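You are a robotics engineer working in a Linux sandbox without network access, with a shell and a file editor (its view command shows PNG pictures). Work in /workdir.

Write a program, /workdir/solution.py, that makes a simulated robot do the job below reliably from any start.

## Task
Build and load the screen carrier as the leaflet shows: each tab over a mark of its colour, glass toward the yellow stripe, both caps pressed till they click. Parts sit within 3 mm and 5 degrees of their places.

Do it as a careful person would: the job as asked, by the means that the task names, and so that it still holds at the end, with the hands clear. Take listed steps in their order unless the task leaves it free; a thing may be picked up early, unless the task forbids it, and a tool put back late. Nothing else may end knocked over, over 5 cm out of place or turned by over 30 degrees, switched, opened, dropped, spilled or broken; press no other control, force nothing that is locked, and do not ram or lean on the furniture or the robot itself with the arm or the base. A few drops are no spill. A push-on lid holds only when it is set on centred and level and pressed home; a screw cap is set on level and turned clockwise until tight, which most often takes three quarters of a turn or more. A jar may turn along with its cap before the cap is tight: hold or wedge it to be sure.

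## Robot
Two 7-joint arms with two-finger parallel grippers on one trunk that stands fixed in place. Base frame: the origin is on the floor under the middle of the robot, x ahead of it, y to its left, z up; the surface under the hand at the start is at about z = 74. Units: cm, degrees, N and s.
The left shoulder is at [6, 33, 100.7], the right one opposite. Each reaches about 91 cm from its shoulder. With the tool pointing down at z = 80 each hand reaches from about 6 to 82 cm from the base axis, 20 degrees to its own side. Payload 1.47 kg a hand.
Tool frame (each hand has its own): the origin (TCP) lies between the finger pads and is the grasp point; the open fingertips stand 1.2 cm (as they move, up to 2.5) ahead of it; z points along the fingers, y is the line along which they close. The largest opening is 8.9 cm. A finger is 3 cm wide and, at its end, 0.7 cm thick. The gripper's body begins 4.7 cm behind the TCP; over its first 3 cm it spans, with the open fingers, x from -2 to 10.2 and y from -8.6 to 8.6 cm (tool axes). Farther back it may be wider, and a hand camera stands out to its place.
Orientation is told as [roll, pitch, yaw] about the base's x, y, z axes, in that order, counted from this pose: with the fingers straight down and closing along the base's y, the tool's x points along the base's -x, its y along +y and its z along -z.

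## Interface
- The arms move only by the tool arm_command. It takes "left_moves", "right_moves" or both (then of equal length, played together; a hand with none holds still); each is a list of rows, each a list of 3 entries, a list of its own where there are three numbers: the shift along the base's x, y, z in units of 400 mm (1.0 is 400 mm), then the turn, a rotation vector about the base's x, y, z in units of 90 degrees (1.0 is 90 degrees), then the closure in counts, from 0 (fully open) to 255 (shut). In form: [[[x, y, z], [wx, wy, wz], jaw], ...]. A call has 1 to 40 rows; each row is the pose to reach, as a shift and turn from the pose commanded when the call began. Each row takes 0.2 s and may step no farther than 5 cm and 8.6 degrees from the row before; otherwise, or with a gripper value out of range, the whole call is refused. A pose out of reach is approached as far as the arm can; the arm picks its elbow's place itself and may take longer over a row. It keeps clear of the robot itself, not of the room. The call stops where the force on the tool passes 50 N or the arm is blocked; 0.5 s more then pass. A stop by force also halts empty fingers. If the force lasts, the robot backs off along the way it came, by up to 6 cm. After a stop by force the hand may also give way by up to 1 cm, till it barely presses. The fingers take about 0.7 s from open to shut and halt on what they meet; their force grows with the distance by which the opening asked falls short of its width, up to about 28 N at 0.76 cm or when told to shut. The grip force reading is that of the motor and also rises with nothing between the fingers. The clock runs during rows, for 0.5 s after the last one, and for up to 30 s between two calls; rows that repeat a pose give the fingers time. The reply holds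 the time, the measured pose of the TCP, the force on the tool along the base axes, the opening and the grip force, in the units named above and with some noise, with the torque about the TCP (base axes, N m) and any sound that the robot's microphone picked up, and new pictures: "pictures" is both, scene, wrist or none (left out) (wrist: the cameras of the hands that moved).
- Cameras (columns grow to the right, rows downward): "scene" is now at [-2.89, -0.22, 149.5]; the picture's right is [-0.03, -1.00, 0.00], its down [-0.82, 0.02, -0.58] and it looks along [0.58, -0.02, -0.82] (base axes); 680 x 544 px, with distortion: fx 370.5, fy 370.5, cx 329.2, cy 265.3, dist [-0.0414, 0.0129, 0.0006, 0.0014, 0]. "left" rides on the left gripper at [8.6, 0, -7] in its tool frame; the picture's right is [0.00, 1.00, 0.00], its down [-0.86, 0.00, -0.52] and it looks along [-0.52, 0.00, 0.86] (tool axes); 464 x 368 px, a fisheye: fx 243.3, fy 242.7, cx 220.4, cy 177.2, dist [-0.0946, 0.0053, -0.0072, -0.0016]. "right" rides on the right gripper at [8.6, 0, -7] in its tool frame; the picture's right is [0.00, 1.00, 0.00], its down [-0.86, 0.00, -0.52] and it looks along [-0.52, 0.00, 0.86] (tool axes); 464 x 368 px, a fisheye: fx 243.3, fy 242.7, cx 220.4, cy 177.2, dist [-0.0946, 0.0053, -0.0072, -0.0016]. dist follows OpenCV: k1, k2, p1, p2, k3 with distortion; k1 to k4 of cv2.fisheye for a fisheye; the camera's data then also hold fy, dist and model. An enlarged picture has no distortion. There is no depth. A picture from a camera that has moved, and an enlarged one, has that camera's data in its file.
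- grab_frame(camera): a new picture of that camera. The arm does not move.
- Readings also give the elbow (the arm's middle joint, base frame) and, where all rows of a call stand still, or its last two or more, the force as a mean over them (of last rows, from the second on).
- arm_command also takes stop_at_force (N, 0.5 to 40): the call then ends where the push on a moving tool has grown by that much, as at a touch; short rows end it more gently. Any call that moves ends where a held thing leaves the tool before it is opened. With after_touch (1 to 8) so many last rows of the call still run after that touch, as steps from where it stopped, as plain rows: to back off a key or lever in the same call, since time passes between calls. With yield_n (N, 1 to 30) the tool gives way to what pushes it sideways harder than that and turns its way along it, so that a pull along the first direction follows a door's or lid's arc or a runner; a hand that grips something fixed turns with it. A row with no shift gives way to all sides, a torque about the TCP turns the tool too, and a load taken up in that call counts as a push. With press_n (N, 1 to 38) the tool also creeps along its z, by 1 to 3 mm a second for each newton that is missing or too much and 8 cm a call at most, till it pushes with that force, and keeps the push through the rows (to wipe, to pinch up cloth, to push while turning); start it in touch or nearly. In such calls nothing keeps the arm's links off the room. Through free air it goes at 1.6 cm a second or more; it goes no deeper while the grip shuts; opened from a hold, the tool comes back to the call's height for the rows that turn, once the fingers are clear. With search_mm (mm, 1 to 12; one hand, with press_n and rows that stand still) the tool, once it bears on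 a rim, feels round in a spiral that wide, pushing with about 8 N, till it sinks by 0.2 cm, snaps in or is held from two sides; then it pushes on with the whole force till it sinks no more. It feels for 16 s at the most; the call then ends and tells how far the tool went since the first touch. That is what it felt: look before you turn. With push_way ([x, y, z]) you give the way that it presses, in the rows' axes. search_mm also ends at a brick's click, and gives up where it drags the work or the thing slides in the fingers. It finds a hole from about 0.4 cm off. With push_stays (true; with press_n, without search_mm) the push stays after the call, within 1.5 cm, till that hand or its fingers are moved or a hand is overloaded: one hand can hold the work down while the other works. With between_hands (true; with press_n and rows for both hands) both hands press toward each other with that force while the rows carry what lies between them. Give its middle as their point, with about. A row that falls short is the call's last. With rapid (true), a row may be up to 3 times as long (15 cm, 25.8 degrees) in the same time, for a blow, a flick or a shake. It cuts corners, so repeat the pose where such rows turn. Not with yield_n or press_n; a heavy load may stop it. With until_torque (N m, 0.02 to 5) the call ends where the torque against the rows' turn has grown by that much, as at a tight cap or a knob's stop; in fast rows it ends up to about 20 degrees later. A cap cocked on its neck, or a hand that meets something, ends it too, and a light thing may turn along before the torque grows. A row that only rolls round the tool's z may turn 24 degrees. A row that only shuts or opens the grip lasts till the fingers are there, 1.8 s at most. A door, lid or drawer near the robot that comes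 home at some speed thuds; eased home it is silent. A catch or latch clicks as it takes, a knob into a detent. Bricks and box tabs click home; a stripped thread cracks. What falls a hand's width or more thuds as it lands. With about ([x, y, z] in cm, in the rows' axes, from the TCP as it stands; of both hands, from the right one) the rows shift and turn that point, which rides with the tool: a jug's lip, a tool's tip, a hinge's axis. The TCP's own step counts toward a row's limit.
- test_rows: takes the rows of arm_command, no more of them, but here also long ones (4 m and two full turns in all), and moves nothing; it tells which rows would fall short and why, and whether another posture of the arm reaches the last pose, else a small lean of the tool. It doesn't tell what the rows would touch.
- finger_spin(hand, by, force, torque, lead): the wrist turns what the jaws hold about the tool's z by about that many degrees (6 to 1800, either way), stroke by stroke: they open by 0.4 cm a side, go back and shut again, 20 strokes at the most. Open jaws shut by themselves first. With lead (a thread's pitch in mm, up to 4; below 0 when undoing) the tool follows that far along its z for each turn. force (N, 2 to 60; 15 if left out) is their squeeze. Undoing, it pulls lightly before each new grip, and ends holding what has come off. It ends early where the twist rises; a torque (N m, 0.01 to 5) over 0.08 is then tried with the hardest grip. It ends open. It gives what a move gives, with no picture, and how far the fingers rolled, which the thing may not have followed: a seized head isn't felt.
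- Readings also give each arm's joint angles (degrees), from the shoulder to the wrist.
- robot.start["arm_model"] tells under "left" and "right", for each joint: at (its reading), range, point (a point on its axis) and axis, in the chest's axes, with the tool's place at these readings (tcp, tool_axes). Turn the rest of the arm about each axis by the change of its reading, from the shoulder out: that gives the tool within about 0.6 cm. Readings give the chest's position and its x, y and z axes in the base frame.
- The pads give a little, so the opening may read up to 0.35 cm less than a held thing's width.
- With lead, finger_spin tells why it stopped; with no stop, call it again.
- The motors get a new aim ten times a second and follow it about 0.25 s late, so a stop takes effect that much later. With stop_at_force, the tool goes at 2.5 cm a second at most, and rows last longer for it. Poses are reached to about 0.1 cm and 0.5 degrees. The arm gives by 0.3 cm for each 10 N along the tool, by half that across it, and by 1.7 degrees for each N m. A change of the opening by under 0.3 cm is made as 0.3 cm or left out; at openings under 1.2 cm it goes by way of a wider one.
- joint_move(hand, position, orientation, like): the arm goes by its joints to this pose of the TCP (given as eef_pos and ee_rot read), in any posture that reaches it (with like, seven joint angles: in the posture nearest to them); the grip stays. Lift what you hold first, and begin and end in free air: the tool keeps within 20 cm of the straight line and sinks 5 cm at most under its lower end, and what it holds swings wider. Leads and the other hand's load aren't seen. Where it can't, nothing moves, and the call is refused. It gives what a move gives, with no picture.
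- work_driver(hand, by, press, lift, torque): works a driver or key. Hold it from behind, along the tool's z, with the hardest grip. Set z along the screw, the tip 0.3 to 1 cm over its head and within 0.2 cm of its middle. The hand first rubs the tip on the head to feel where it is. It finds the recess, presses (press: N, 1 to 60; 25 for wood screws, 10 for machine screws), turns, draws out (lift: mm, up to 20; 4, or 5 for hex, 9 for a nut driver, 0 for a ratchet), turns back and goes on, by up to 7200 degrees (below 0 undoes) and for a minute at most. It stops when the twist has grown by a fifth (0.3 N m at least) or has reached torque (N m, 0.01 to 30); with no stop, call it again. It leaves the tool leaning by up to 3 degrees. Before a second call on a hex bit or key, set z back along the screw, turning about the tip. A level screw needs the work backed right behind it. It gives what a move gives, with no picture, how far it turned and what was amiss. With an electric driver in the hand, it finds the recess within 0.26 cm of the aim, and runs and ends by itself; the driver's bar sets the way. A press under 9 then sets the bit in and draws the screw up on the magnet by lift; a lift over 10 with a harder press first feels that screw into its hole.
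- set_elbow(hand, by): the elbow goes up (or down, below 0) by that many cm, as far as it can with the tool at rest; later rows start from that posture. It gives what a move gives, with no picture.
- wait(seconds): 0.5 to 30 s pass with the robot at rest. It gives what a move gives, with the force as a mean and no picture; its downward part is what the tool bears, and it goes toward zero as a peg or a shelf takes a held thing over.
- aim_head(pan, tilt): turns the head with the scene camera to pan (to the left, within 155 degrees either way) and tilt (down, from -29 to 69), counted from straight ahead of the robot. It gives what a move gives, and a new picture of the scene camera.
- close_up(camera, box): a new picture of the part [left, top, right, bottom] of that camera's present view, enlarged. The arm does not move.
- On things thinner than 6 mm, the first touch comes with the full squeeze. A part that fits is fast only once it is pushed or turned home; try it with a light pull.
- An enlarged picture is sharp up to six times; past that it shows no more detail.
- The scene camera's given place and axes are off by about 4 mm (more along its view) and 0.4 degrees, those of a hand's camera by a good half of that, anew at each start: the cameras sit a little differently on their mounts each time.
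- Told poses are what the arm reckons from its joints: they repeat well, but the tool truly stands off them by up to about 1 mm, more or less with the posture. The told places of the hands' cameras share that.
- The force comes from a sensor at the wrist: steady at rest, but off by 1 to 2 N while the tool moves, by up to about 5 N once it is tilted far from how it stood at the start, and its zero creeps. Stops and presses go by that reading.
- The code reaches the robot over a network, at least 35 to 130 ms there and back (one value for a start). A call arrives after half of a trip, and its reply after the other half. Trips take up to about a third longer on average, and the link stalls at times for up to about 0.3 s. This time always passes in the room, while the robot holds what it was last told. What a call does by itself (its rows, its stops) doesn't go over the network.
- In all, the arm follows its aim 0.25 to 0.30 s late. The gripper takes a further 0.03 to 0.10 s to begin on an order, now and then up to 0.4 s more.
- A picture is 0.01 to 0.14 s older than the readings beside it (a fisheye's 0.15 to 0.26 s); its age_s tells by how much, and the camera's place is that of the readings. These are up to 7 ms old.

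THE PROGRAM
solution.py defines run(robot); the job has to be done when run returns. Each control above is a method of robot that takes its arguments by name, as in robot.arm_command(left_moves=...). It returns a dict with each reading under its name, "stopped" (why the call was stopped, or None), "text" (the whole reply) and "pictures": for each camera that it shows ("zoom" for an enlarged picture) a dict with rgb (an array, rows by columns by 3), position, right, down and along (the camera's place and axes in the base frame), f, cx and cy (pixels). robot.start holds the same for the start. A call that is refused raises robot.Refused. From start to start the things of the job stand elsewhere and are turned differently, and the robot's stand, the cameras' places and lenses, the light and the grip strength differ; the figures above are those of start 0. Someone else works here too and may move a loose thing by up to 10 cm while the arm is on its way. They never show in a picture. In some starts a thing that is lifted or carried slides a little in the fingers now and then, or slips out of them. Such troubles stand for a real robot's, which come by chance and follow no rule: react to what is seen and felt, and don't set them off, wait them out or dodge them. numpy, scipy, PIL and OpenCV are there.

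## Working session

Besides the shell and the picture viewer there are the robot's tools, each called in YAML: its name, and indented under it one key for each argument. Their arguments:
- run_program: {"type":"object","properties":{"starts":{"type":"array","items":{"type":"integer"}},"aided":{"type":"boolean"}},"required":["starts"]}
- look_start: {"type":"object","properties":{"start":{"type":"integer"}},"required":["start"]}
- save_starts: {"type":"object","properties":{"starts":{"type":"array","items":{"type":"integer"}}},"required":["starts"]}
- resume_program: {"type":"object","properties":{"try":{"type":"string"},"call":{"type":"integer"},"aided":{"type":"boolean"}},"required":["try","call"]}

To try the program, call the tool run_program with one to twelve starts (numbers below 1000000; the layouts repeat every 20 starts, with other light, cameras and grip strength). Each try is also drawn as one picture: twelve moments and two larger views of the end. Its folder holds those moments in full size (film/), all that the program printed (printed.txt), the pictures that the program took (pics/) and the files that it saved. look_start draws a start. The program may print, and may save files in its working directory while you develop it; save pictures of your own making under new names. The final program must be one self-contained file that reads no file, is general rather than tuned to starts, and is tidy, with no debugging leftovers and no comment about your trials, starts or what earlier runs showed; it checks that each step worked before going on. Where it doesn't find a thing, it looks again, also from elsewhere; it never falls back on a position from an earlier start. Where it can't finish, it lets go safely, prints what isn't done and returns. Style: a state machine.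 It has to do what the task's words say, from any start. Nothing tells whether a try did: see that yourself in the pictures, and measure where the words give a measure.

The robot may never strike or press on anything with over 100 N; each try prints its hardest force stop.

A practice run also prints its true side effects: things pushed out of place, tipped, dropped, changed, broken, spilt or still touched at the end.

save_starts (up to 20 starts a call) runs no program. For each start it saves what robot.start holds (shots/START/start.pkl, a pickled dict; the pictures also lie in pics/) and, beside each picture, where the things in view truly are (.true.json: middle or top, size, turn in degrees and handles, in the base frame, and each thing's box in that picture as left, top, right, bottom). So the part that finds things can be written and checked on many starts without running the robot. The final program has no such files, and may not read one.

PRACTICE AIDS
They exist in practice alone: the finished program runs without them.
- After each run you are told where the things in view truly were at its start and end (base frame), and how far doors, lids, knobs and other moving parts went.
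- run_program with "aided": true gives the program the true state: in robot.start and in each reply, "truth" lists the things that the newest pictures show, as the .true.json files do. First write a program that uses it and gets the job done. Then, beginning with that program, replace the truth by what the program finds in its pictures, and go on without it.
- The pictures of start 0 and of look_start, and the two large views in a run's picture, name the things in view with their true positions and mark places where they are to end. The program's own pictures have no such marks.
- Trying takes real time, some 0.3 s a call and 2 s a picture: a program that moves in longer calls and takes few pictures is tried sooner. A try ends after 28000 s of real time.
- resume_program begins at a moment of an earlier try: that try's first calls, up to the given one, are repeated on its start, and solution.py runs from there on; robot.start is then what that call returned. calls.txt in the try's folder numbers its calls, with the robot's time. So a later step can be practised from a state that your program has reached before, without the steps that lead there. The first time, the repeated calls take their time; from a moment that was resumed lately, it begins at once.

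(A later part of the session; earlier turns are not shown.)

run_program:
  starts: [40,42,48,49,51]
  aided: true

```text
start 40: the program ran to its end; ended at 492 s after 274 calls; force stops 0; side effects: none; picture: runs/028_start40/film.png
truly, at the start (base frame, cm): carrier base middle [49.6, -5.1, 74.8], turned -83.0 degrees; ribbed side panel middle [45.8, 22.2, 77.8], turned -87.0 degrees; notched cross rail middle [46.2, 15.0, 77.3], turned 3.0 degrees; ribbed side panel middle [46.0, 18.5, 77.8], turned -87.0 degrees; notched cross rail middle [46.4, 11.2, 77.3], turned 3.0 degrees; keeper bar middle [54.6, 35.8, 74.5], turned 98.0 degrees; green-tabbed screen middle [52.2, -28.6, 78.9], turned -91.0 degrees; green-tabbed screen middle [43.5, -28.5, 78.9], turned -91.0 degrees; green-tabbed screen middle [58.0, -28.7, 78.9], turned 89.0 degrees; purple-tabbed screen middle [40.6, -28.5, 79.0], turned -91.0 degrees; purple-tabbed screen middle [49.3, -28.6, 79.0], turned 89.0 degrees; red-tabbed screen middle [46.4, -28.5, 79.1], turned -91.0 degrees; red-tabbed screen middle [55.1, -28.6, 79.1], turned -91.0 degrees; locking cap middle [59.6, -42.6, 74.8], turned -136.0 degrees; locking cap middle [66.4, -28.7, 74.8], turned 134.0 degrees; slotted screen holder middle [49.3, -28.6, 75.1], turned -91.0 degrees
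truly, at the end (base frame, cm): carrier base middle [49.5, -5.1, 74.8], turned -83.0 degrees; ribbed side panel middle [50.5, -13.4, 77.9], turned 97.0 degrees; notched cross rail middle [40.2, -6.2, 82.6], turned -83.0 degrees; ribbed side panel middle [48.5, 3.2, 77.9], turned -83.0 degrees; notched cross rail middle [58.9, -4.0, 82.6], turned 97.0 degrees; keeper bar middle [49.5, -5.2, 83.7], turned -83.0 degrees; green-tabbed screen middle [44.7, -5.6, 79.9], turned -83.0 degrees; green-tabbed screen middle [42.3, -5.9, 79.9], turned -83.0 degrees; green-tabbed screen middle [47.1, -5.3, 79.9], turned -83.0 degrees; purple-tabbed screen middle [49.5, -5.0, 80.0], turned -83.0 degrees; purple-tabbed screen middle [51.9, -4.7, 80.0], turned -83.0 degrees; red-tabbed screen middle [54.2, -4.5, 80.1], turned -83.0 degrees; red-tabbed screen middle [56.7, -4.2, 80.1], turned -83.0 degrees; locking cap middle [58.9, -4.0, 85.1], turned -99.0 degrees; locking cap middle [40.2, -6.2, 85.1], turned 171.0 degrees; slotted screen holder middle [49.3, -28.6, 75.1], turned -91.0 degrees
The carrier is built and loaded.

start 42: the program ran to its end; ended at 501 s after 279 calls; force stops 0; side effects: none; picture: runs/028_start42/film.png
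truly, at the start (base frame, cm): carrier base middle [58.1, 4.1, 74.8], turned 91.0 degrees; ribbed side panel middle [64.3, 36.2, 77.8], turned -92.0 degrees; notched cross rail middle [64.1, 29.0, 77.3], turned -2.0 degrees; ribbed side panel middle [64.2, 32.4, 77.8], turned -92.0 degrees; notched cross rail middle [64.0, 25.2, 77.3], turned -2.0 degrees; keeper bar middle [74.9, 54.3, 74.5], turned -49.0 degrees; green-tabbed screen middle [62.7, -18.0, 78.9], turned -91.0 degrees; green-tabbed screen middle [54.0, -17.8, 78.9], turned -91.0 degrees; green-tabbed screen middle [68.5, -18.2, 78.9], turned 89.0 degrees; purple-tabbed screen middle [51.1, -17.8, 79.0], turned -91.0 degrees; purple-tabbed screen middle [59.8, -18.0, 79.0], turned 89.0 degrees; red-tabbed screen middle [56.9, -17.9, 79.1], turned -91.0 degrees; red-tabbed screen middle [65.6, -18.1, 79.1], turned -91.0 degrees; locking cap middle [48.0, -32.6, 74.8], turned -67.0 degrees; locking cap middle [77.2, -17.8, 74.8], turned 41.0 degrees; slotted panel holder middle [64.2, 30.9, 74.7], turned -92.0 degrees
truly, at the end (base frame, cm): carrier base middle [58.1, 4.0, 74.8], turned 91.0 degrees; ribbed side panel middle [58.3, -4.3, 77.9], turned 91.0 degrees; notched cross rail middle [48.8, 3.9, 82.6], turned -89.0 degrees; ribbed side panel middle [58.1, 12.4, 77.9], turned -89.0 degrees; notched cross rail middle [67.6, 4.2, 82.6], turned -89.0 degrees; keeper bar middle [58.2, 4.0, 83.7], turned -89.0 degrees; green-tabbed screen middle [62.9, 4.2, 79.9], turned 91.0 degrees; green-tabbed screen middle [60.6, 4.1, 79.9], turned 91.0 degrees; green-tabbed screen middle [65.3, 4.2, 79.9], turned 91.0 degrees; purple-tabbed screen middle [55.8, 4.0, 80.0], turned 91.0 degrees; purple-tabbed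 screen middle [58.1, 4.1, 80.0], turned 91.0 degrees; red-tabbed screen middle [53.4, 4.0, 80.1], turned 91.0 degrees; red-tabbed screen middle [50.9, 4.0, 80.1], turned 91.0 degrees; locking cap middle [48.8, 3.9, 85.1], turned -127.0 degrees; locking cap middle [67.6, 4.2, 85.1], turned 86.0 degrees
The carrier is built and loaded.

start 48: the program ran to its end; ended at 887 s after 404 calls; force stops 0; side effects: none; picture: runs/028_start48/film.png
truly, at the start (base frame, cm): carrier base middle [67.1, 1.0, 74.8], turned -99.0 degrees; ribbed side panel middle [65.3, 30.8, 77.8], turned -105.0 degrees; notched cross rail middle [63.5, 23.8, 77.3], turned -15.0 degrees; ribbed side panel middle [64.4, 27.1, 77.8], turned -105.0 degrees; notched cross rail middle [62.5, 20.1, 77.3], turned -15.0 degrees; keeper bar middle [67.8, 45.4, 74.5], turned 67.0 degrees; green-tabbed screen middle [69.6, -23.1, 78.9], turned -84.0 degrees; green-tabbed screen middle [60.9, -23.9, 78.9], turned -84.0 degrees; green-tabbed screen middle [75.3, -22.5, 78.9], turned 96.0 degrees; purple-tabbed screen middle [58.0, -24.2, 79.0], turned -84.0 degrees; purple-tabbed screen middle [66.7, -23.4, 79.0], turned 96.0 degrees; red-tabbed screen middle [63.8, -23.7, 79.1], turned -84.0 degrees; red-tabbed screen middle [72.5, -22.8, 79.1], turned -84.0 degrees; locking cap middle [61.4, -41.5, 74.8], turned 20.0 degrees; locking cap middle [50.4, -22.5, 74.8], turned -123.0 degrees; slotted screen holder middle [66.7, -23.4, 75.1], turned -84.0 degrees
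truly, at the end (base frame, cm): carrier base middle [58.2, 2.5, 74.8], turned -98.0 degrees; ribbed side panel middle [59.3, 10.8, 77.9], turned -98.0 degrees; notched cross rail middle [67.5, 1.3, 82.6], turned 82.0 degrees; ribbed side panel middle [57.1, -5.7, 77.9], turned 82.0 degrees; notched cross rail middle [48.8, 3.8, 82.6], turned 82.0 degrees; keeper bar middle [67.8, 45.4, 74.5], turned 67.0 degrees; green-tabbed screen middle [69.8, -23.4, 79.0], turned -84.0 degrees; green-tabbed screen middle [65.2, -23.6, 76.3], turned -83.0 degrees; green-tabbed screen middle [75.4, -22.6, 78.9], turned 96.0 degrees; purple-tabbed screen middle [60.6, 2.3, 80.0], turned -98.0 degrees; purple-tabbed screen middle [58.1, 2.6, 80.0], turned -98.0 degrees; red-tabbed screen middle [63.0, 2.0, 80.1], turned -97.0 degrees; red-tabbed screen middle [65.4, 1.7, 80.1], turned -98.0 degrees; locking cap middle [61.4, -41.5, 74.8], turned 20.0 degrees; locking cap middle [50.4, -22.5, 74.8], turned -123.0 degrees
again: 1 the side panel is not where it was seen
again: 2 the cross rail is not where it was seen
again: 3 the cross rail is not where it was seen
again: 3 the cross rail is not where it was seen
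again: 4 the red screen does not go in
again: 4 the red screen does not go in
again: 4 the red screen does not go in
again: 4 the hands cannot pass the red screen on
again: 4 the hands cannot pass the red screen on
again: 4 the red screen does not go in
again: 4 the red screen does not go in
again: 4 the red screen does not go in
again: 4 the red screen does not go in
again: 4 the red screen does not go in
again: 5 the red screen does not go in
again: 6 the purple screen does not go in
again: 6 the purple screen does not go in
again: 6 the purple screen does not go in
again: 8 the green screen cannot be taken up again
again: 8 the green screen cannot be taken up again
again: 8 the green screen cannot be taken up again
again: 8 the green screen cannot be taken up again
again: 8 the green screen cannot be taken up again
again: 8 the green screen cannot be taken up again
again: 8 the green screen cannot be taken up again
Stopped because the green screen cannot be taken up again. Not done: green screen, green screen, green screen, keeper bar, cap, cap

start 49: the program ran to its end; ended at 531 s after 292 calls; force stops 0; side effects: none; picture: runs/028_start49/film.png
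truly, at the start (base frame, cm): carrier base middle [59.2, 5.0, 74.8], turned -91.0 degrees; ribbed side panel middle [62.1, 31.1, 77.8], turned -95.0 degrees; notched cross rail middle [61.5, 23.8, 77.3], turned -5.0 degrees; ribbed side panel middle [61.8, 27.3, 77.8], turned -95.0 degrees; notched cross rail middle [61.2, 20.0, 77.3], turned -5.0 degrees; keeper bar middle [68.7, 49.9, 74.5], turned -31.0 degrees; green-tabbed screen middle [61.7, -20.7, 78.9], turned -104.0 degrees; green-tabbed screen middle [53.2, -18.6, 78.9], turned -104.0 degrees; green-tabbed screen middle [67.3, -22.1, 78.9], turned 76.0 degrees; purple-tabbed screen middle [50.4, -17.9, 79.0], turned -104.0 degrees; purple-tabbed screen middle [58.9, -20.0, 79.0], turned 76.0 degrees; red-tabbed screen middle [56.1, -19.3, 79.1], turned -104.0 degrees; red-tabbed screen middle [64.5, -21.4, 79.1], turned -104.0 degrees; locking cap middle [72.5, -36.8, 74.8], turned -57.0 degrees; locking cap middle [52.8, -36.5, 74.8], turned 26.0 degrees; slotted screen holder middle [58.9, -20.0, 75.1], turned -104.0 degrees
truly, at the end (base frame, cm): carrier base middle [59.2, 5.0, 74.8], turned -91.0 degrees; ribbed side panel middle [59.4, 13.3, 77.9], turned -91.0 degrees; notched cross rail middle [68.8, 4.9, 82.6], turned 89.0 degrees; ribbed side panel middle [59.2, -3.4, 77.9], turned 89.0 degrees; notched cross rail middle [50.0, 5.1, 82.6], turned 89.0 degrees; keeper bar middle [59.3, 4.9, 83.7], turned -91.0 degrees; green-tabbed screen middle [54.5, 5.1, 79.9], turned -91.0 degrees; green-tabbed screen middle [56.9, 5.1, 79.9], turned -91.0 degrees; green-tabbed screen middle [52.1, 5.1, 79.9], turned -91.0 degrees; purple-tabbed screen middle [61.7, 5.0, 80.0], turned -91.0 degrees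; purple-tabbed screen middle [59.4, 5.1, 80.0], turned -91.0 degrees; red-tabbed screen middle [64.1, 5.0, 80.1], turned -90.0 degrees; red-tabbed screen middle [66.5, 5.0, 80.1], turned -91.0 degrees; locking cap middle [68.8, 4.9, 85.1], turned 48.0 degrees; locking cap middle [50.0, 5.1, 85.1], turned 70.0 degrees
again: 4 the red screen does not go in
again: 7 the purple screen does not go in
The carrier is built and loaded.

start 51: the program ran to its end; ended at 688 s after 335 calls; force stops 0; side effects: none; picture: runs/028_start51/film.png
truly, at the start (base frame, cm): carrier base middle [65.8, -4.4, 74.8], turned -74.0 degrees; ribbed side panel middle [68.8, 23.6, 77.8], turned -88.0 degrees; notched cross rail middle [69.0, 16.3, 77.3], turned 2.0 degrees; ribbed side panel middle [68.9, 19.8, 77.8], turned -88.0 degrees; notched cross rail middle [69.2, 12.5, 77.3], turned 2.0 degrees; keeper bar middle [60.3, 41.5, 74.5], turned -137.0 degrees; green-tabbed screen middle [73.9, -30.1, 78.9], turned -92.0 degrees; green-tabbed screen middle [65.2, -29.8, 78.9], turned -92.0 degrees; green-tabbed screen middle [79.7, -30.4, 78.9], turned 88.0 degrees; purple-tabbed screen middle [62.3, -29.7, 79.0], turned -92.0 degrees; purple-tabbed screen middle [71.0, -30.0, 79.0], turned 88.0 degrees; red-tabbed screen middle [68.1, -29.9, 79.1], turned -92.0 degrees; red-tabbed screen middle [76.8, -30.3, 79.1], turned -92.0 degrees; locking cap middle [73.4, -45.0, 74.8], turned -8.0 degrees; locking cap middle [56.5, -32.9, 74.8], turned 32.0 degrees; slotted screen holder middle [71.0, -30.0, 75.1], turned -92.0 degrees
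truly, at the end (base frame, cm): carrier base middle [60.4, -5.1, 74.8], turned -75.0 degrees; ribbed side panel middle [62.6, -13.1, 77.9], turned 105.0 degrees; notched cross rail middle [69.5, -2.6, 82.6], turned -75.0 degrees; ribbed side panel middle [58.2, 3.0, 77.9], turned -75.0 degrees; notched cross rail middle [51.3, -7.6, 82.6], turned -75.0 degrees; keeper bar middle [60.3, -5.1, 83.7], turned -75.0 degrees; green-tabbed screen middle [55.8, -6.2, 79.9], turned -75.0 degrees; green-tabbed screen middle [58.1, -5.6, 79.9], turned -75.0 degrees; green-tabbed screen middle [53.4, -6.9, 79.9], turned -75.0 degrees; purple-tabbed screen middle [62.7, -4.3, 80.0], turned -75.0 degrees; purple-tabbed screen middle [60.4, -5.0, 80.0], turned -75.0 degrees; red-tabbed screen middle [65.0, -3.7, 80.1], turned -75.0 degrees; red-tabbed screen middle [67.3, -3.1, 80.1], turned -75.0 degrees; locking cap middle [69.5, -2.6, 85.1], turned 57.0 degrees; locking cap middle [52.4, -32.5, 74.8], turned 29.0 degrees
again: 1 the side panel cannot be taken up again
again: 11 the keeper bar cannot be taken up again
again: 12 the cap is not where it was seen
again: 13 the fingers miss the cap
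again: 13 the fingers miss the cap
again: 13 the fingers miss the cap
again: 13 the fingers miss the cap
again: 13 the fingers miss the cap
Stopped because the fingers miss the cap. Not done: cap
```

```bash
cd /workdir && wc -l src/*.py dev/*.py solution.py && ls runs | tail -20 && cat dev/brief.sh
```

```text
   133 src/a_geometry.py
   327 src/b_vision.py
   120 src/b_volume.py
   249 src/c_parts.py
   253 src/d_arm.py
   213 src/e_plan.py
   151 src/e_rescue.py
   203 src/f_bench.py
   160 src/f_fallen.py
   441 src/g_job.py
    24 dev/cases.py
    19 dev/e1.py
    40 dev/e2.py
    51 dev/e3.py
    42 dev/e4.py
    33 dev/e5.py
    33 dev/e6.py
    19 dev/e7.py
    21 dev/e8.py
     6 dev/ed.py
    18 dev/exp.py
    14 dev/held.py
    14 dev/ins.py
    50 dev/lib0.py
    28 dev/lib1.py
     2 dev/mod.py
    17 dev/montage.py
    35 dev/ov.py
    18 dev/pic.py
    26 dev/reach.py
    29 dev/rect.py
    17 dev/sheet.py
    15 dev/summ.py
    18 dev/surv.py
     9 dev/t_cap.py
    23 dev/t_col.py
    36 dev/t_fall.py
    10 dev/t_gain.py
    13 dev/t_hold.py
     5 dev/t_hook.py
    17 dev/t_lines.py
     9 dev/t_one.py
    34 dev/t_plan.py
    15 dev/t_plan2.py
    17 dev/t_plan3.py
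     9 dev/t_post.py
    16 dev/t_rect.py
    21 dev/t_salv.py
    11 dev/t_scr.py
    19 dev/t_search.py
    11 dev/t_z.py
   197 dev/tail.py
  2447 solution.py
  5758 total
022_start6
023_start40
023_start41
023_start42
023_start43
023_start45
023_start46
023_start48
023_start49
023_start51
023_start59
024_start59
025_start59
026_start59
027_start59
028_start40
028_start42
028_start48
028_start49
028_start51
#!/bin/bash
# brief.sh RUNDIR-prefix [from-regex] [to-regex]: compact log
f=$(ls -d /workdir/runs/$1* | head -1)/log.txt
awk -v a="${2:-.}" -v b="${3:-ZZZZ}" '$0~a{p=1} p&&$0~b{exit} p' $f | sed 's/ M \[[^]]*\]//; s/stop_at_force/saf/; s/(\(left\|right\) hand)//; s/force changed.*/STOP/; s/-0\.00/0/g; s/0\.00/0/g' | cut -c1-170
```

```bash
cd /workdir && cat src/g_job.py
```

```text
# ---------------------------------------------------------------- the job

VIEW_HEIGHT = TABLE + 15.2
OVER_A_HEAP = TABLE + 20.0
NUDGES = [(0.0, 0.0), (0.0, 0.0), (0.0, 0.1), (0.0, -0.1), (0.2, 0.0), (-0.2, 0.0), (0.0, 0.2), (0.0, -0.2),
          (0.4, 0.1), (-0.4, -0.1), (0.4, -0.1), (-0.4, 0.1)]


class Job:
    """The state machine. Each state is a method that returns the state to go on with."""

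    def __init__(self, robot):
        self.link = Link(robot)
        self.arms = {hand: Arm(self.link, hand) for hand in SHOULDERS}
        self.bench = Bench()
        self.scene_correction = np.eye(4)
        self.arm = self.part = self.seat = self.plan = self.lean = self.way = None
        self.span = 0.0
        self.slide = self.drag = np.zeros(3)
        self.failures, self.tried = Counter(), []
        self.random = np.random.default_rng(0)

    def run(self):
        state = self.find_base
        while state:
            try:
                state = state()
            except Dropped:
                state = self.recover
            except (Trouble, self.link.robot.Refused) as trouble:
                state = self.give_up(trouble)

    def again(self, state, reason, limit=4):
        """Goes back to a state, unless the same thing has gone wrong too often in this step."""
        self.failures[reason] += 1
        if self.failures[reason] > limit:
            raise Trouble(reason)
        return state

    def use(self, hand, clear=CLEAR_HEIGHT):
        self.arms[other(hand)].park(clear)
        self.arm = self.arms[hand]

    @property
    def load(self):
        return self.arm and self.arm.load

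    def check_hold(self):
        if self.arm.opening < self.span - 0.2 - 0.04 * self.span:
            raise Dropped

    # ------------------------------------------------------------ looking over the table

    def head_view(self, points, pieces=1):
        """A picture from the head, enlarged to these points."""
        view = Picture(self.link.call("aim_head", pan=0.0, tilt=48.0)["pictures"]["scene"])
        pixels = view.project(points)
        (left, top), (right, bottom) = np.clip([pixels.min(0), pixels.max(0)], 0, view.rgb.shape[1::-1])
        cuts = np.linspace(left + 4, right - 4, pieces + 1)
        boxes = [[int(start - 4), int(top), int(end + 4), int(bottom)] for start, end in zip(cuts, cuts[1:])]
        picture = stitched([self.link.call("close_up", camera="scene", box=each)["pictures"]["zoom"] for each in boxes])
        picture.pose = picture.pose @ self.scene_correction
        return picture

    def overview(self, clear=CLEAR_HEIGHT):
        """The whole table, with both arms out of the way."""
        for arm in self.arms.values():
            arm.park(clear)
        return self.head_view([(30, 62, TABLE), (30, -62, TABLE), (105, 0, TABLE + 6)], 3)

    def views(self):
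        """Pictures of the table: from the head, then from each hand at several places."""
        yield self.overview()
        if not self.load:
            for hand, shoulder in SHOULDERS.items():
                self.use(hand)
                for x, y in ((70, 0.9), (62, 1.5), (45, 1.2), (45, 0.3), (66, 0.2)):
                    place = np.array([x, y * shoulder[1], TABLE + 24])
                    tool = frame(*place, bearing(place - shoulder) + 180, 20.0) @ DOWN
                    self.arm.travel(within_reach(hand, tool), opening=FULL_OPENING)
                    yield self.arm.look()

    def look_round(self, place, first):
        """Pictures of a place on the table from four sides."""
        place = np.array([*place[:2], TABLE + 3.0])
        self.use(min(SHOULDERS, key=lambda hand: norm(SHOULDERS[hand] - place)), OVER_A_HEAP)
        arm, pictures = self.arm, []
        for side in range(first, 360, 90):
            eye = place + 15.0 * direction(bearing(place - SHOULDERS[arm.hand]) + side) + (0.0, 0.0, 26.0)
            arm.travel(plan_view(arm.hand, eye, place, arm.pose, self.bench.obstacles()), FULL_OPENING, OVER_A_HEAP)
            pictures.append(arm.look())
        return pictures

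    def find_base(self):
        for picture in self.views():
            if self.bench.find_base(picture, frame(*TABLE_MIDDLE), (30, 45), range(0, 360, 3)):
                return self.calibrate if not self.bench.built and not self.load else self.align
        raise Trouble("the base is not to be seen")

    def calibrate(self):
        """Each hand sees the base from three sides, which tells how the cameras sit on their mounts."""
        bench = self.bench
        for hand, shoulder in SHOULDERS.items():
            self.use(hand)
            sights = []
            for roll in (90, 180, 270):
                tool = frame(*bench.base[:2, 3], VIEW_HEIGHT, bearing(bench.base[:3, 3] - shoulder) + roll)
                self.arm.travel(within_reach(hand, tool @ frame(x=3.0) @ DOWN, 63.0), opening=FULL_OPENING)
                sights.append(look_for(self.arm.look(), BASE.patches, BASE.edges, bench.base, 3.0, range(-4, 5),
                                       (0.5, 0.5, 0.3, 2.0, 0.5, 0.5)))
            solution = all(sights) and hand_eye([sight.matches[0] for sight in sights], levelled(sights[-1].pose, TABLE))
            if not solution:
                return self.again(self.find_base, "the hands do not see the base where it should be")
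            bench.base, correction = solution
            self.arm.camera_correction = self.arm.camera_correction @ correction
        return self.arrange

    def arrange(self):
        """Lines the head's camera up with the hands, and decides whether the base must come nearer."""
        bench, picture = self.bench, self.overview()
        seen = look_for(picture, BASE.patches, BASE.edges, bench.base, 3.5, range(-3, 4), FROM_AFAR, 0.3)
        if not seen:
            return self.again(self.find_base, "the head does not see the base where it should be")
        correction = inverse(picture.pose) @ bench.base @ inverse(seen.pose) @ picture.pose
        self.scene_correction, picture.pose = self.scene_correction @ correction, picture.pose @ correction
        bench.take_stock(picture)
        self.drag = plan_drag(bench.holder, bench.screens()) if bench.screens() else np.zeros(3)
        parts = [Part(part.kind, shifted(part.pose, self.drag * part.kind.is_screen)) for part in bench.loose]
        self.slide = plan_slide(picture, bench.base, parts, bench.todo)
        return self.slide_base if self.slide.any() else self.choose

    def slide_base(self):
        """Hooks the base's far edge with both fingers and draws it nearer."""
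        bench = self.bench
        hand, hooks = plan_hook(bench.base, self.slide, bench.obstacles()[1:])
        self.use(hand)
        arm, goal = self.arm, shifted(bench.base, self.slide)
        arm.travel(within_reach(hand, raised(hooks[0], 3.0)), opening=HOOK_OPENING)
        if not arm.feel(hooks[0], force=5.0):
            slack = -1.3 * unit(self.slide)
            arm.feel(*(pose for hook in hooks[1:] for pose in (hook, shifted(hook, slack))), force=20.0)
        arm.move(shifted(arm.pose, (0.8, 0.0, 0.3)), within_reach(hand, shifted(arm.pose, (0.8, 0.0, 3.0))))
        arm.travel(self.view_from(frame(*goal[:3, 3], heading(arm.aim @ DOWN)) @ DOWN), opening=FULL_OPENING)
        if not bench.find_base(arm.look(), goal, 12.0, range(-20, 21, 2)):
            return self.again(self.find_base, "the base is lost from sight")
        if distance(bench.base, goal) > 2.0:
            return self.again(self.arrange, "the base does not come nearer")
        return self.choose

    def survey(self):
        """Looks for the parts that the next step needs."""
        kind = self.bench.todo[0].kind
        for picture in self.views():
            self.bench.take_stock(picture)
            if self.bench.missing(kind) <= 0:
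                return self.choose
        self.bench.vacant.clear()
        return self.again(self.survey, f"a {kind.name} is not to be seen", 1)

    # ------------------------------------------------------------ taking a part

    def choose(self):
        """Picks the part, the hand and the grip for the leaflet's next step."""
        bench = self.bench
        if not bench.todo:
            return self.finish
        self.seat, kind = bench.todo[0], bench.todo[0].kind
        if self.drag.any():
            self.part, self.plan = plan_drag_grip(bench.screens())
        elif bench.missing(kind) > 0:
            return self.survey
        else:
            parts = [part for part in bench.loose if part.kind is kind]
            seats = [Part(kind, bench.base @ step.pose) for step in bench.todo if step.kind is kind]
            obstacles = bench.obstacles() if kind in (BAR, CAP) else ()
            self.part, _, self.plan = plan_kind(parts, seats, obstacles, bench.standing_screens())[0]
        if self.plan.cost >= IMPOSSIBLE:
            return self.recover
        self.use(self.plan.hand)
        return self.find_screen if self.part.kind.is_screen else self.find_part

    def view_from(self, tool):
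        return within_reach(self.arm.hand, raised(tool, max(0.0, VIEW_HEIGHT - tool[2, 3])))

    def beside(self, tool):
        """A screen is seen from beside its plane, where its tab shows its face."""
        aside = tool[:3, 1] * np.sign(tool[:3, 1] @ (SHOULDERS[self.arm.hand] - tool[:3, 3]))
        return shifted(tool, 6 * aside - 3 * tool[:3, 0])

    def find_part(self):
        self.arm.travel(self.view_from(self.part.pose @ self.plan.grip), opening=FULL_OPENING)
        self.lean, before, reason = np.zeros(3), self.part.pose, f"the {self.part.kind.name} is not where it was seen"
        if not self.bench.follow_part(self.arm.look(), self.part):
            self.bench.forget(self.part)
            return self.again(self.survey, reason, 6)
        return self.grasp if mismatch(self.part.kind, before, self.part.pose) < 1.8 else self.again(self.choose, reason, 6)

    def find_screen(self):
        view = self.view_from(self.beside(self.part.pose @ self.plan.grip))
        self.arm.travel(view, opening=self.part.kind.openings[0])
        self.lean = self.bench.follow_screen(self.arm.look(), self.part)
        if self.lean is not None:
            return self.grasp
        self.bench.find_holder(self.overview())
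        return self.again(self.choose, f"the {self.part.kind.name} is not where it was seen")

    def grasp(self):
        arm, kind = self.arm, self.part.kind
        tool = self.part.pose @ self.plan.grip
        above = within_reach(arm.hand, raised(shifted(tool, self.lean), self.plan.depth + 1.0))
        arm.grip(kind.openings[0])
        arm.travel(above)
        arm.settle(above)
        blocked = arm.feel(shifted(tool, self.lean), force=6.0)
        if not blocked:
            arm.grip(0.0, by=-self.lean)
        if blocked or not arm.pinches(kind.size[1]):
            arm.grip(kind.openings[0])
            arm.move(above)
            return self.again(self.choose, f"the fingers miss the {kind.name}")
        if self.drag.any():
            return self.drag_holder
        x, _, z, _, pitch, _ = unframe(inverse(arm.pose) @ tool)
        arm.load, self.span = Part(kind, frame(x, 0.0, z, pitch=pitch) @ inverse(self.plan.seat_grip)), kind.size[1]
        arm.move(within_reach(arm.hand, raised(arm.aim, 2.0)), pace=0.7, rest=0)
        return self.align

    def drag_holder(self):
        """Draws the holder nearer by its nearest screen, so that the farthest comes within reach."""
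        arm, start = self.arm, self.arm.pose
        arm.feel(shifted(arm.aim, self.drag), force=14.0, pace=0.4)
        moved = (arm.pose - start)[:3, 3] * (1, 1, 0)
        arm.grip(self.part.kind.openings[0], by=(arm.pose - arm.aim)[:3, 3])
        arm.move(raised(arm.aim, 5.0), pace=1.0, rest=0)
        self.bench.place_holder(shifted(self.bench.holder, moved))
        self.drag = np.zeros(3)
        return self.choose

    # ------------------------------------------------------------ setting it in

    def align(self):
        """Holds the part over its seat, and sees both in one picture."""
        arm, bench, kind = self.arm, self.bench, self.seat.kind
        height = kind.entry + HOVER + {CAP: 2.0, RAIL: 5.0 * bench.panels_lean}.get(kind, 0.0)
        view = raised(bench.base @ self.seat.pose @ inverse(arm.load.pose), height)
        if kind is BAR:
            view = shifted(view, 3.5 * view[:3, 1])
        arm.travel(within_reach(arm.hand, view))
        self.check_hold()
        picture = arm.look()
        before, arm.load.pose = arm.load.pose, see_load(picture, kind, arm.pose, arm.load.pose)
        if mismatch(kind, before, arm.load.pose) > 1.0:
            return self.again(self.inspect, f"the {kind.name} slides in the fingers")
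        picture = picture.behind(boxes_of([arm.load], arm.pose))
        if not bench.follow_base(picture, bench.base):
            return self.again(self.find_base, "the carrier is not where it was seen")
        self.way = bench.way_in(picture, self.seat)
        return self.insert

    def insert(self):
        arm, kind, target = self.arm, self.seat.kind, self.way[-1]
        reason = f"the {kind.name} does not go in"
        nudge = target[:3, :2] @ NUDGES[self.failures[reason]]
        above, *way, home = [shifted(pose, nudge) @ inverse(arm.load.pose) for pose in self.way]
        arm.move(above, pace=1.5)
        arm.settle(above)
        arm.feel(*way, raised(home, -0.3), force=5.0 if kind.is_screen else 10.0, pace=0.35)
        if kind is CAP and 0.4 < (arm.pose - home)[2, 3] < 1.5:
            arm.move(arm.aim, press_n=10.0, search_mm=4.0, push_way=[0.0, 0.0, -1.0])
        if (arm.pose - home)[2, 3] < 0.2 + 0.3 * kind.entry:
            return self.release
        arm.move(raised(arm.aim, (above - arm.aim)[2, 3]), pace=1.0)
        doubtful = self.failures[reason] % 4 == 2 and kind is not CAP
        return self.again(self.inspect if doubtful else self.align, reason, len(NUDGES) - 1)

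    def release(self):
        arm, kind, u = self.arm, self.seat.kind, self.seat.pose[0, 3]
        beside_rail = kind.is_screen and abs(u) > SLOTS[-2] + 1.0
        away = -0.2 * np.sign(u) * beside_rail * self.bench.base[:3, 0]
        self.part.pose, arm.load = self.way[-1], None
        arm.grip(kind.openings[1], by=(arm.pose - arm.aim)[:3, 3] + away)
        arm.move(within_reach(arm.hand, raised(arm.aim, kind.depth + 1.0)), pace=1.0, rest=0)
        return self.check

    def check(self):
        """Sees from above that the part sits in its place."""
        arm, bench, kind = self.arm, self.bench, self.seat.kind
        view = raised(arm.aim, 3.0)
        if kind.is_screen or kind is RAIL:
            arm.travel(self.view_from(self.beside(view)))
        else:
            arm.travel(self.view_from(view), FULL_OPENING)
        return self.secure if bench.sits(arm.look(), self.seat) else self.recover

    def secure(self):
        """A cap is pushed down its pin with the shut fingertips till it clicks."""
        if self.seat.kind is not CAP or "snap" in self.link.sounds:
            return self.tick_off
        hand, tool = plan_press(self.part.pose, self.arm.hand, self.arm.pose)
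        self.use(hand)
        arm = self.arm
        arm.travel(raised(tool, 1.0), opening=0.0)
        arm.feel(raised(tool, -0.6), force=6.0)
        for _ in range(9):
            if "snap" in self.link.sounds or arm.force[2] > 42.0 or arm.move(raised(arm.aim, -0.5), pace=0.25, rest=0):
                break
        arm.move(raised(tool, 1.0), pace=0.7, rest=0)
        return self.check if "snap" in self.link.sounds else self.again(self.check, "the cap does not click", 3)

    def tick_off(self):
        self.bench.fill(self.seat, self.part)
        self.failures, self.tried, self.link.sounds = Counter(), [], []
        return self.choose

    # ------------------------------------------------------------ getting a part back

    def recover(self):
        """Looks from all sides for a part that has left the fingers or does not sit as it should."""
        bench, part, kind = self.bench, self.part, self.part.kind
        expected = [part.pose, bench.base @ self.seat.pose]
        if self.load:
            expected.insert(0, self.arm.pose @ self.load.pose)
            self.arm.load = None
        pictures, place, things = [], expected[0], bench.surroundings(part)
        for attempt in range(4):
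            pictures = pictures[-4:] + self.look_round(place[:3, 3], 45 - 45 * (attempt % 2))
            sight = locate(pictures, kind, [place, *expected], things, self.random)
            if sight and sight.support > SURE and merit_of(sight) > 1.5:
                part.pose = laid_flat(kind, sight.pose)
                if bench.is_seated(part.pose, self.seat):
                    return self.secure
                return self.again(self.salvage, f"the {kind.name} cannot be taken up again", 6)
            if attempt:
                sight = locate([self.overview(OVER_A_HEAP)], kind, expected, things, self.random, 60.0)
                place = sight.pose if sight else place
        raise Trouble(f"the {kind.name} is lost from sight")

    def salvage(self):
        """Takes the part up as it lies, and draws it clear."""
        part, kind, obstacles = self.part, self.part.kind, boxes_of(self.bench.surroundings(self.part))
        hand, grip = plan_salvage(self.bench.goal(self.seat), part.pose, obstacles, self.tried)
        if grip.costs >= IMPOSSIBLE:
            raise Trouble(f"the {kind.name} lies out of reach")
        clear = max(CLEAR_HEIGHT, corners_of(boxes_of([part]))[:, 2].max() + 2.0)
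        self.use(hand, clear)
        arm, tool, self.span = self.arm, part.pose @ grip.tools, grip.spans
        self.tried.append(tool)
        arm.travel(tool @ frame(z=-5.0), grip.openings, clear)
        if self.take(arm, tool, grip):
            arm.load = Part(kind, pinched(kind, inverse(arm.pose) @ part.pose, self.span))
            for way in ways_out(arm.load, arm.pose, self.span, obstacles)[:4]:
                if not arm.feel(shifted(arm.aim, 7.0 * way), force=9.0):
                    return self.inspect
                arm.move(shifted(arm.aim, -0.5 * way))
            part.pose, arm.load = arm.pose @ arm.load.pose, None
        arm.grip(grip.openings)
        arm.feel(arm.aim @ frame(z=-5.0), force=9.0)
        return self.recover

    @staticmethod
    def take(arm, tool, grip):
        """Feels its way in along the fingers and shuts them. Tells whether they hold the part."""
        arm.settle(arm.aim)
        growth = fingertip(grip.spans) - fingertip(grip.openings)
        touched = arm.feel(tool @ frame(z=1.5 * growth), force=3.5, pace=0.4)
        short = (tool - arm.pose)[:3, 3] @ tool[:3, 2]
        if short > 0.7:
            return False
        arm.grip(0.0, by=-tool[:3, 2] * growth * (0.7 if touched else 1.0))
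        return arm.pinches(grip.spans, 0.9)

    def inspect(self):
        """Shows the part to the head from both sides, to see how it sits between the fingers."""
        arm, kind, views = self.arm, self.part.kind, []
        tools = [frame(50.0, 0.3 * SHOULDERS[arm.hand][1], MEETING_HEIGHT, yaw) @ DOWN for yaw in (-90, 90)]
        for tool in sorted(tools, key=lambda tool: abs(posture(arm.hand, tool)[2] - arm.roll)):
            arm.travel(arm.lifted(tool, CLEAR_HEIGHT))
            self.check_hold()
            room = [(pose, low - 3.0, high + 3.0) for pose, low, high in boxes_of([arm.load], arm.pose)]
            picture = self.head_view(corners_of(room))
            views.append(see_in_hand(picture, arm.load, arm.pose, self.span, self.bench.surroundings(self.part)))
        flips = list(zip(*views))
        sights = max(flips, key=lambda flip: sum(map(merit_of, flip)) + (flip is flips[0]))
        seen = [sight.pose for sight in sights if sight.support > 0.4] or [arm.load.pose]
        held = pinched(kind, halfway(seen[0], seen[-1]), self.span)
        holds = np.array([held @ frame(yaw=turn) for turn in kind.turns])
        goal = self.bench.goal(self.seat)
        costs = goal.directly(arm.hand, inverse(holds))
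        arm.load.pose = holds[costs.argmin()]
        return self.align if costs.min() < goal.least_cost + HANDOVER else self.hand_over

    def hand_over(self):
        """The other hand takes the part by a better grip."""
        giver, taker, kind = self.arm, self.arms[other(self.arm.hand)], self.part.kind
        grip, pose = plan_handover(self.bench.goal(self.seat), giver.hand, giver.load, self.span)
        if grip.costs >= IMPOSSIBLE:
            raise Trouble(f"the {kind.name} cannot be turned the right way")
        giver.travel(pose @ inverse(giver.load.pose))
        tool = giver.pose @ giver.load.pose @ grip.tools
        taker.travel(tool @ frame(z=-12.0), grip.openings)
        self.check_hold()
        if self.take(taker, tool, grip):
            taker.load = Part(kind, pinched(kind, inverse(taker.pose) @ giver.pose @ giver.load.pose, grip.spans))
            giver.load, self.arm, free, opening, self.span = None, taker, giver, self.span + 2.0, grip.spans
        else:
            free, opening = taker, grip.openings
        free.grip(opening)
        free.move(free.aim @ frame(z=-12.0), pace=1.5)
        free.park()
        return self.again(self.inspect, f"the hands cannot pass the {kind.name} on", 5)

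    # ------------------------------------------------------------ the end

    def set_down(self, tools):
        """Lays the load on a free spot of the table, with the tool in one of these attitudes."""
        arm = self.arm
        tool = plan_set_down(arm.hand, arm.load, tools, self.bench.surroundings(self.part)[1:])
        arm.travel(raised(tool, 2.0))
        arm.feel(raised(tool, -1.5), force=3.0)
        self.part.pose, arm.load = arm.pose @ arm.load.pose, None
        arm.grip(self.span + 2.0)
        arm.move(raised(arm.aim, 6.0), pace=1.0)

    def give_up(self, trouble):
        """Lets go safely and tells what is left to do."""
        print(f"Stopped because {trouble}. Not done:", ", ".join(step.kind.name for step in self.bench.todo))
        with suppress(Trouble, Dropped, self.link.robot.Refused):
            if self.load:
                self.set_down([frame(yaw=yaw) @ DOWN for yaw in range(0, 360, 45)])
        for arm in self.arms.values():
            with suppress(Trouble, Dropped, self.link.robot.Refused):
                arm.park(OVER_A_HEAP)

    def finish(self):
        for arm in self.arms.values():
            arm.park()
        print("The carrier is built and loaded.")


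def run(robot):
    Job(robot).run()
```

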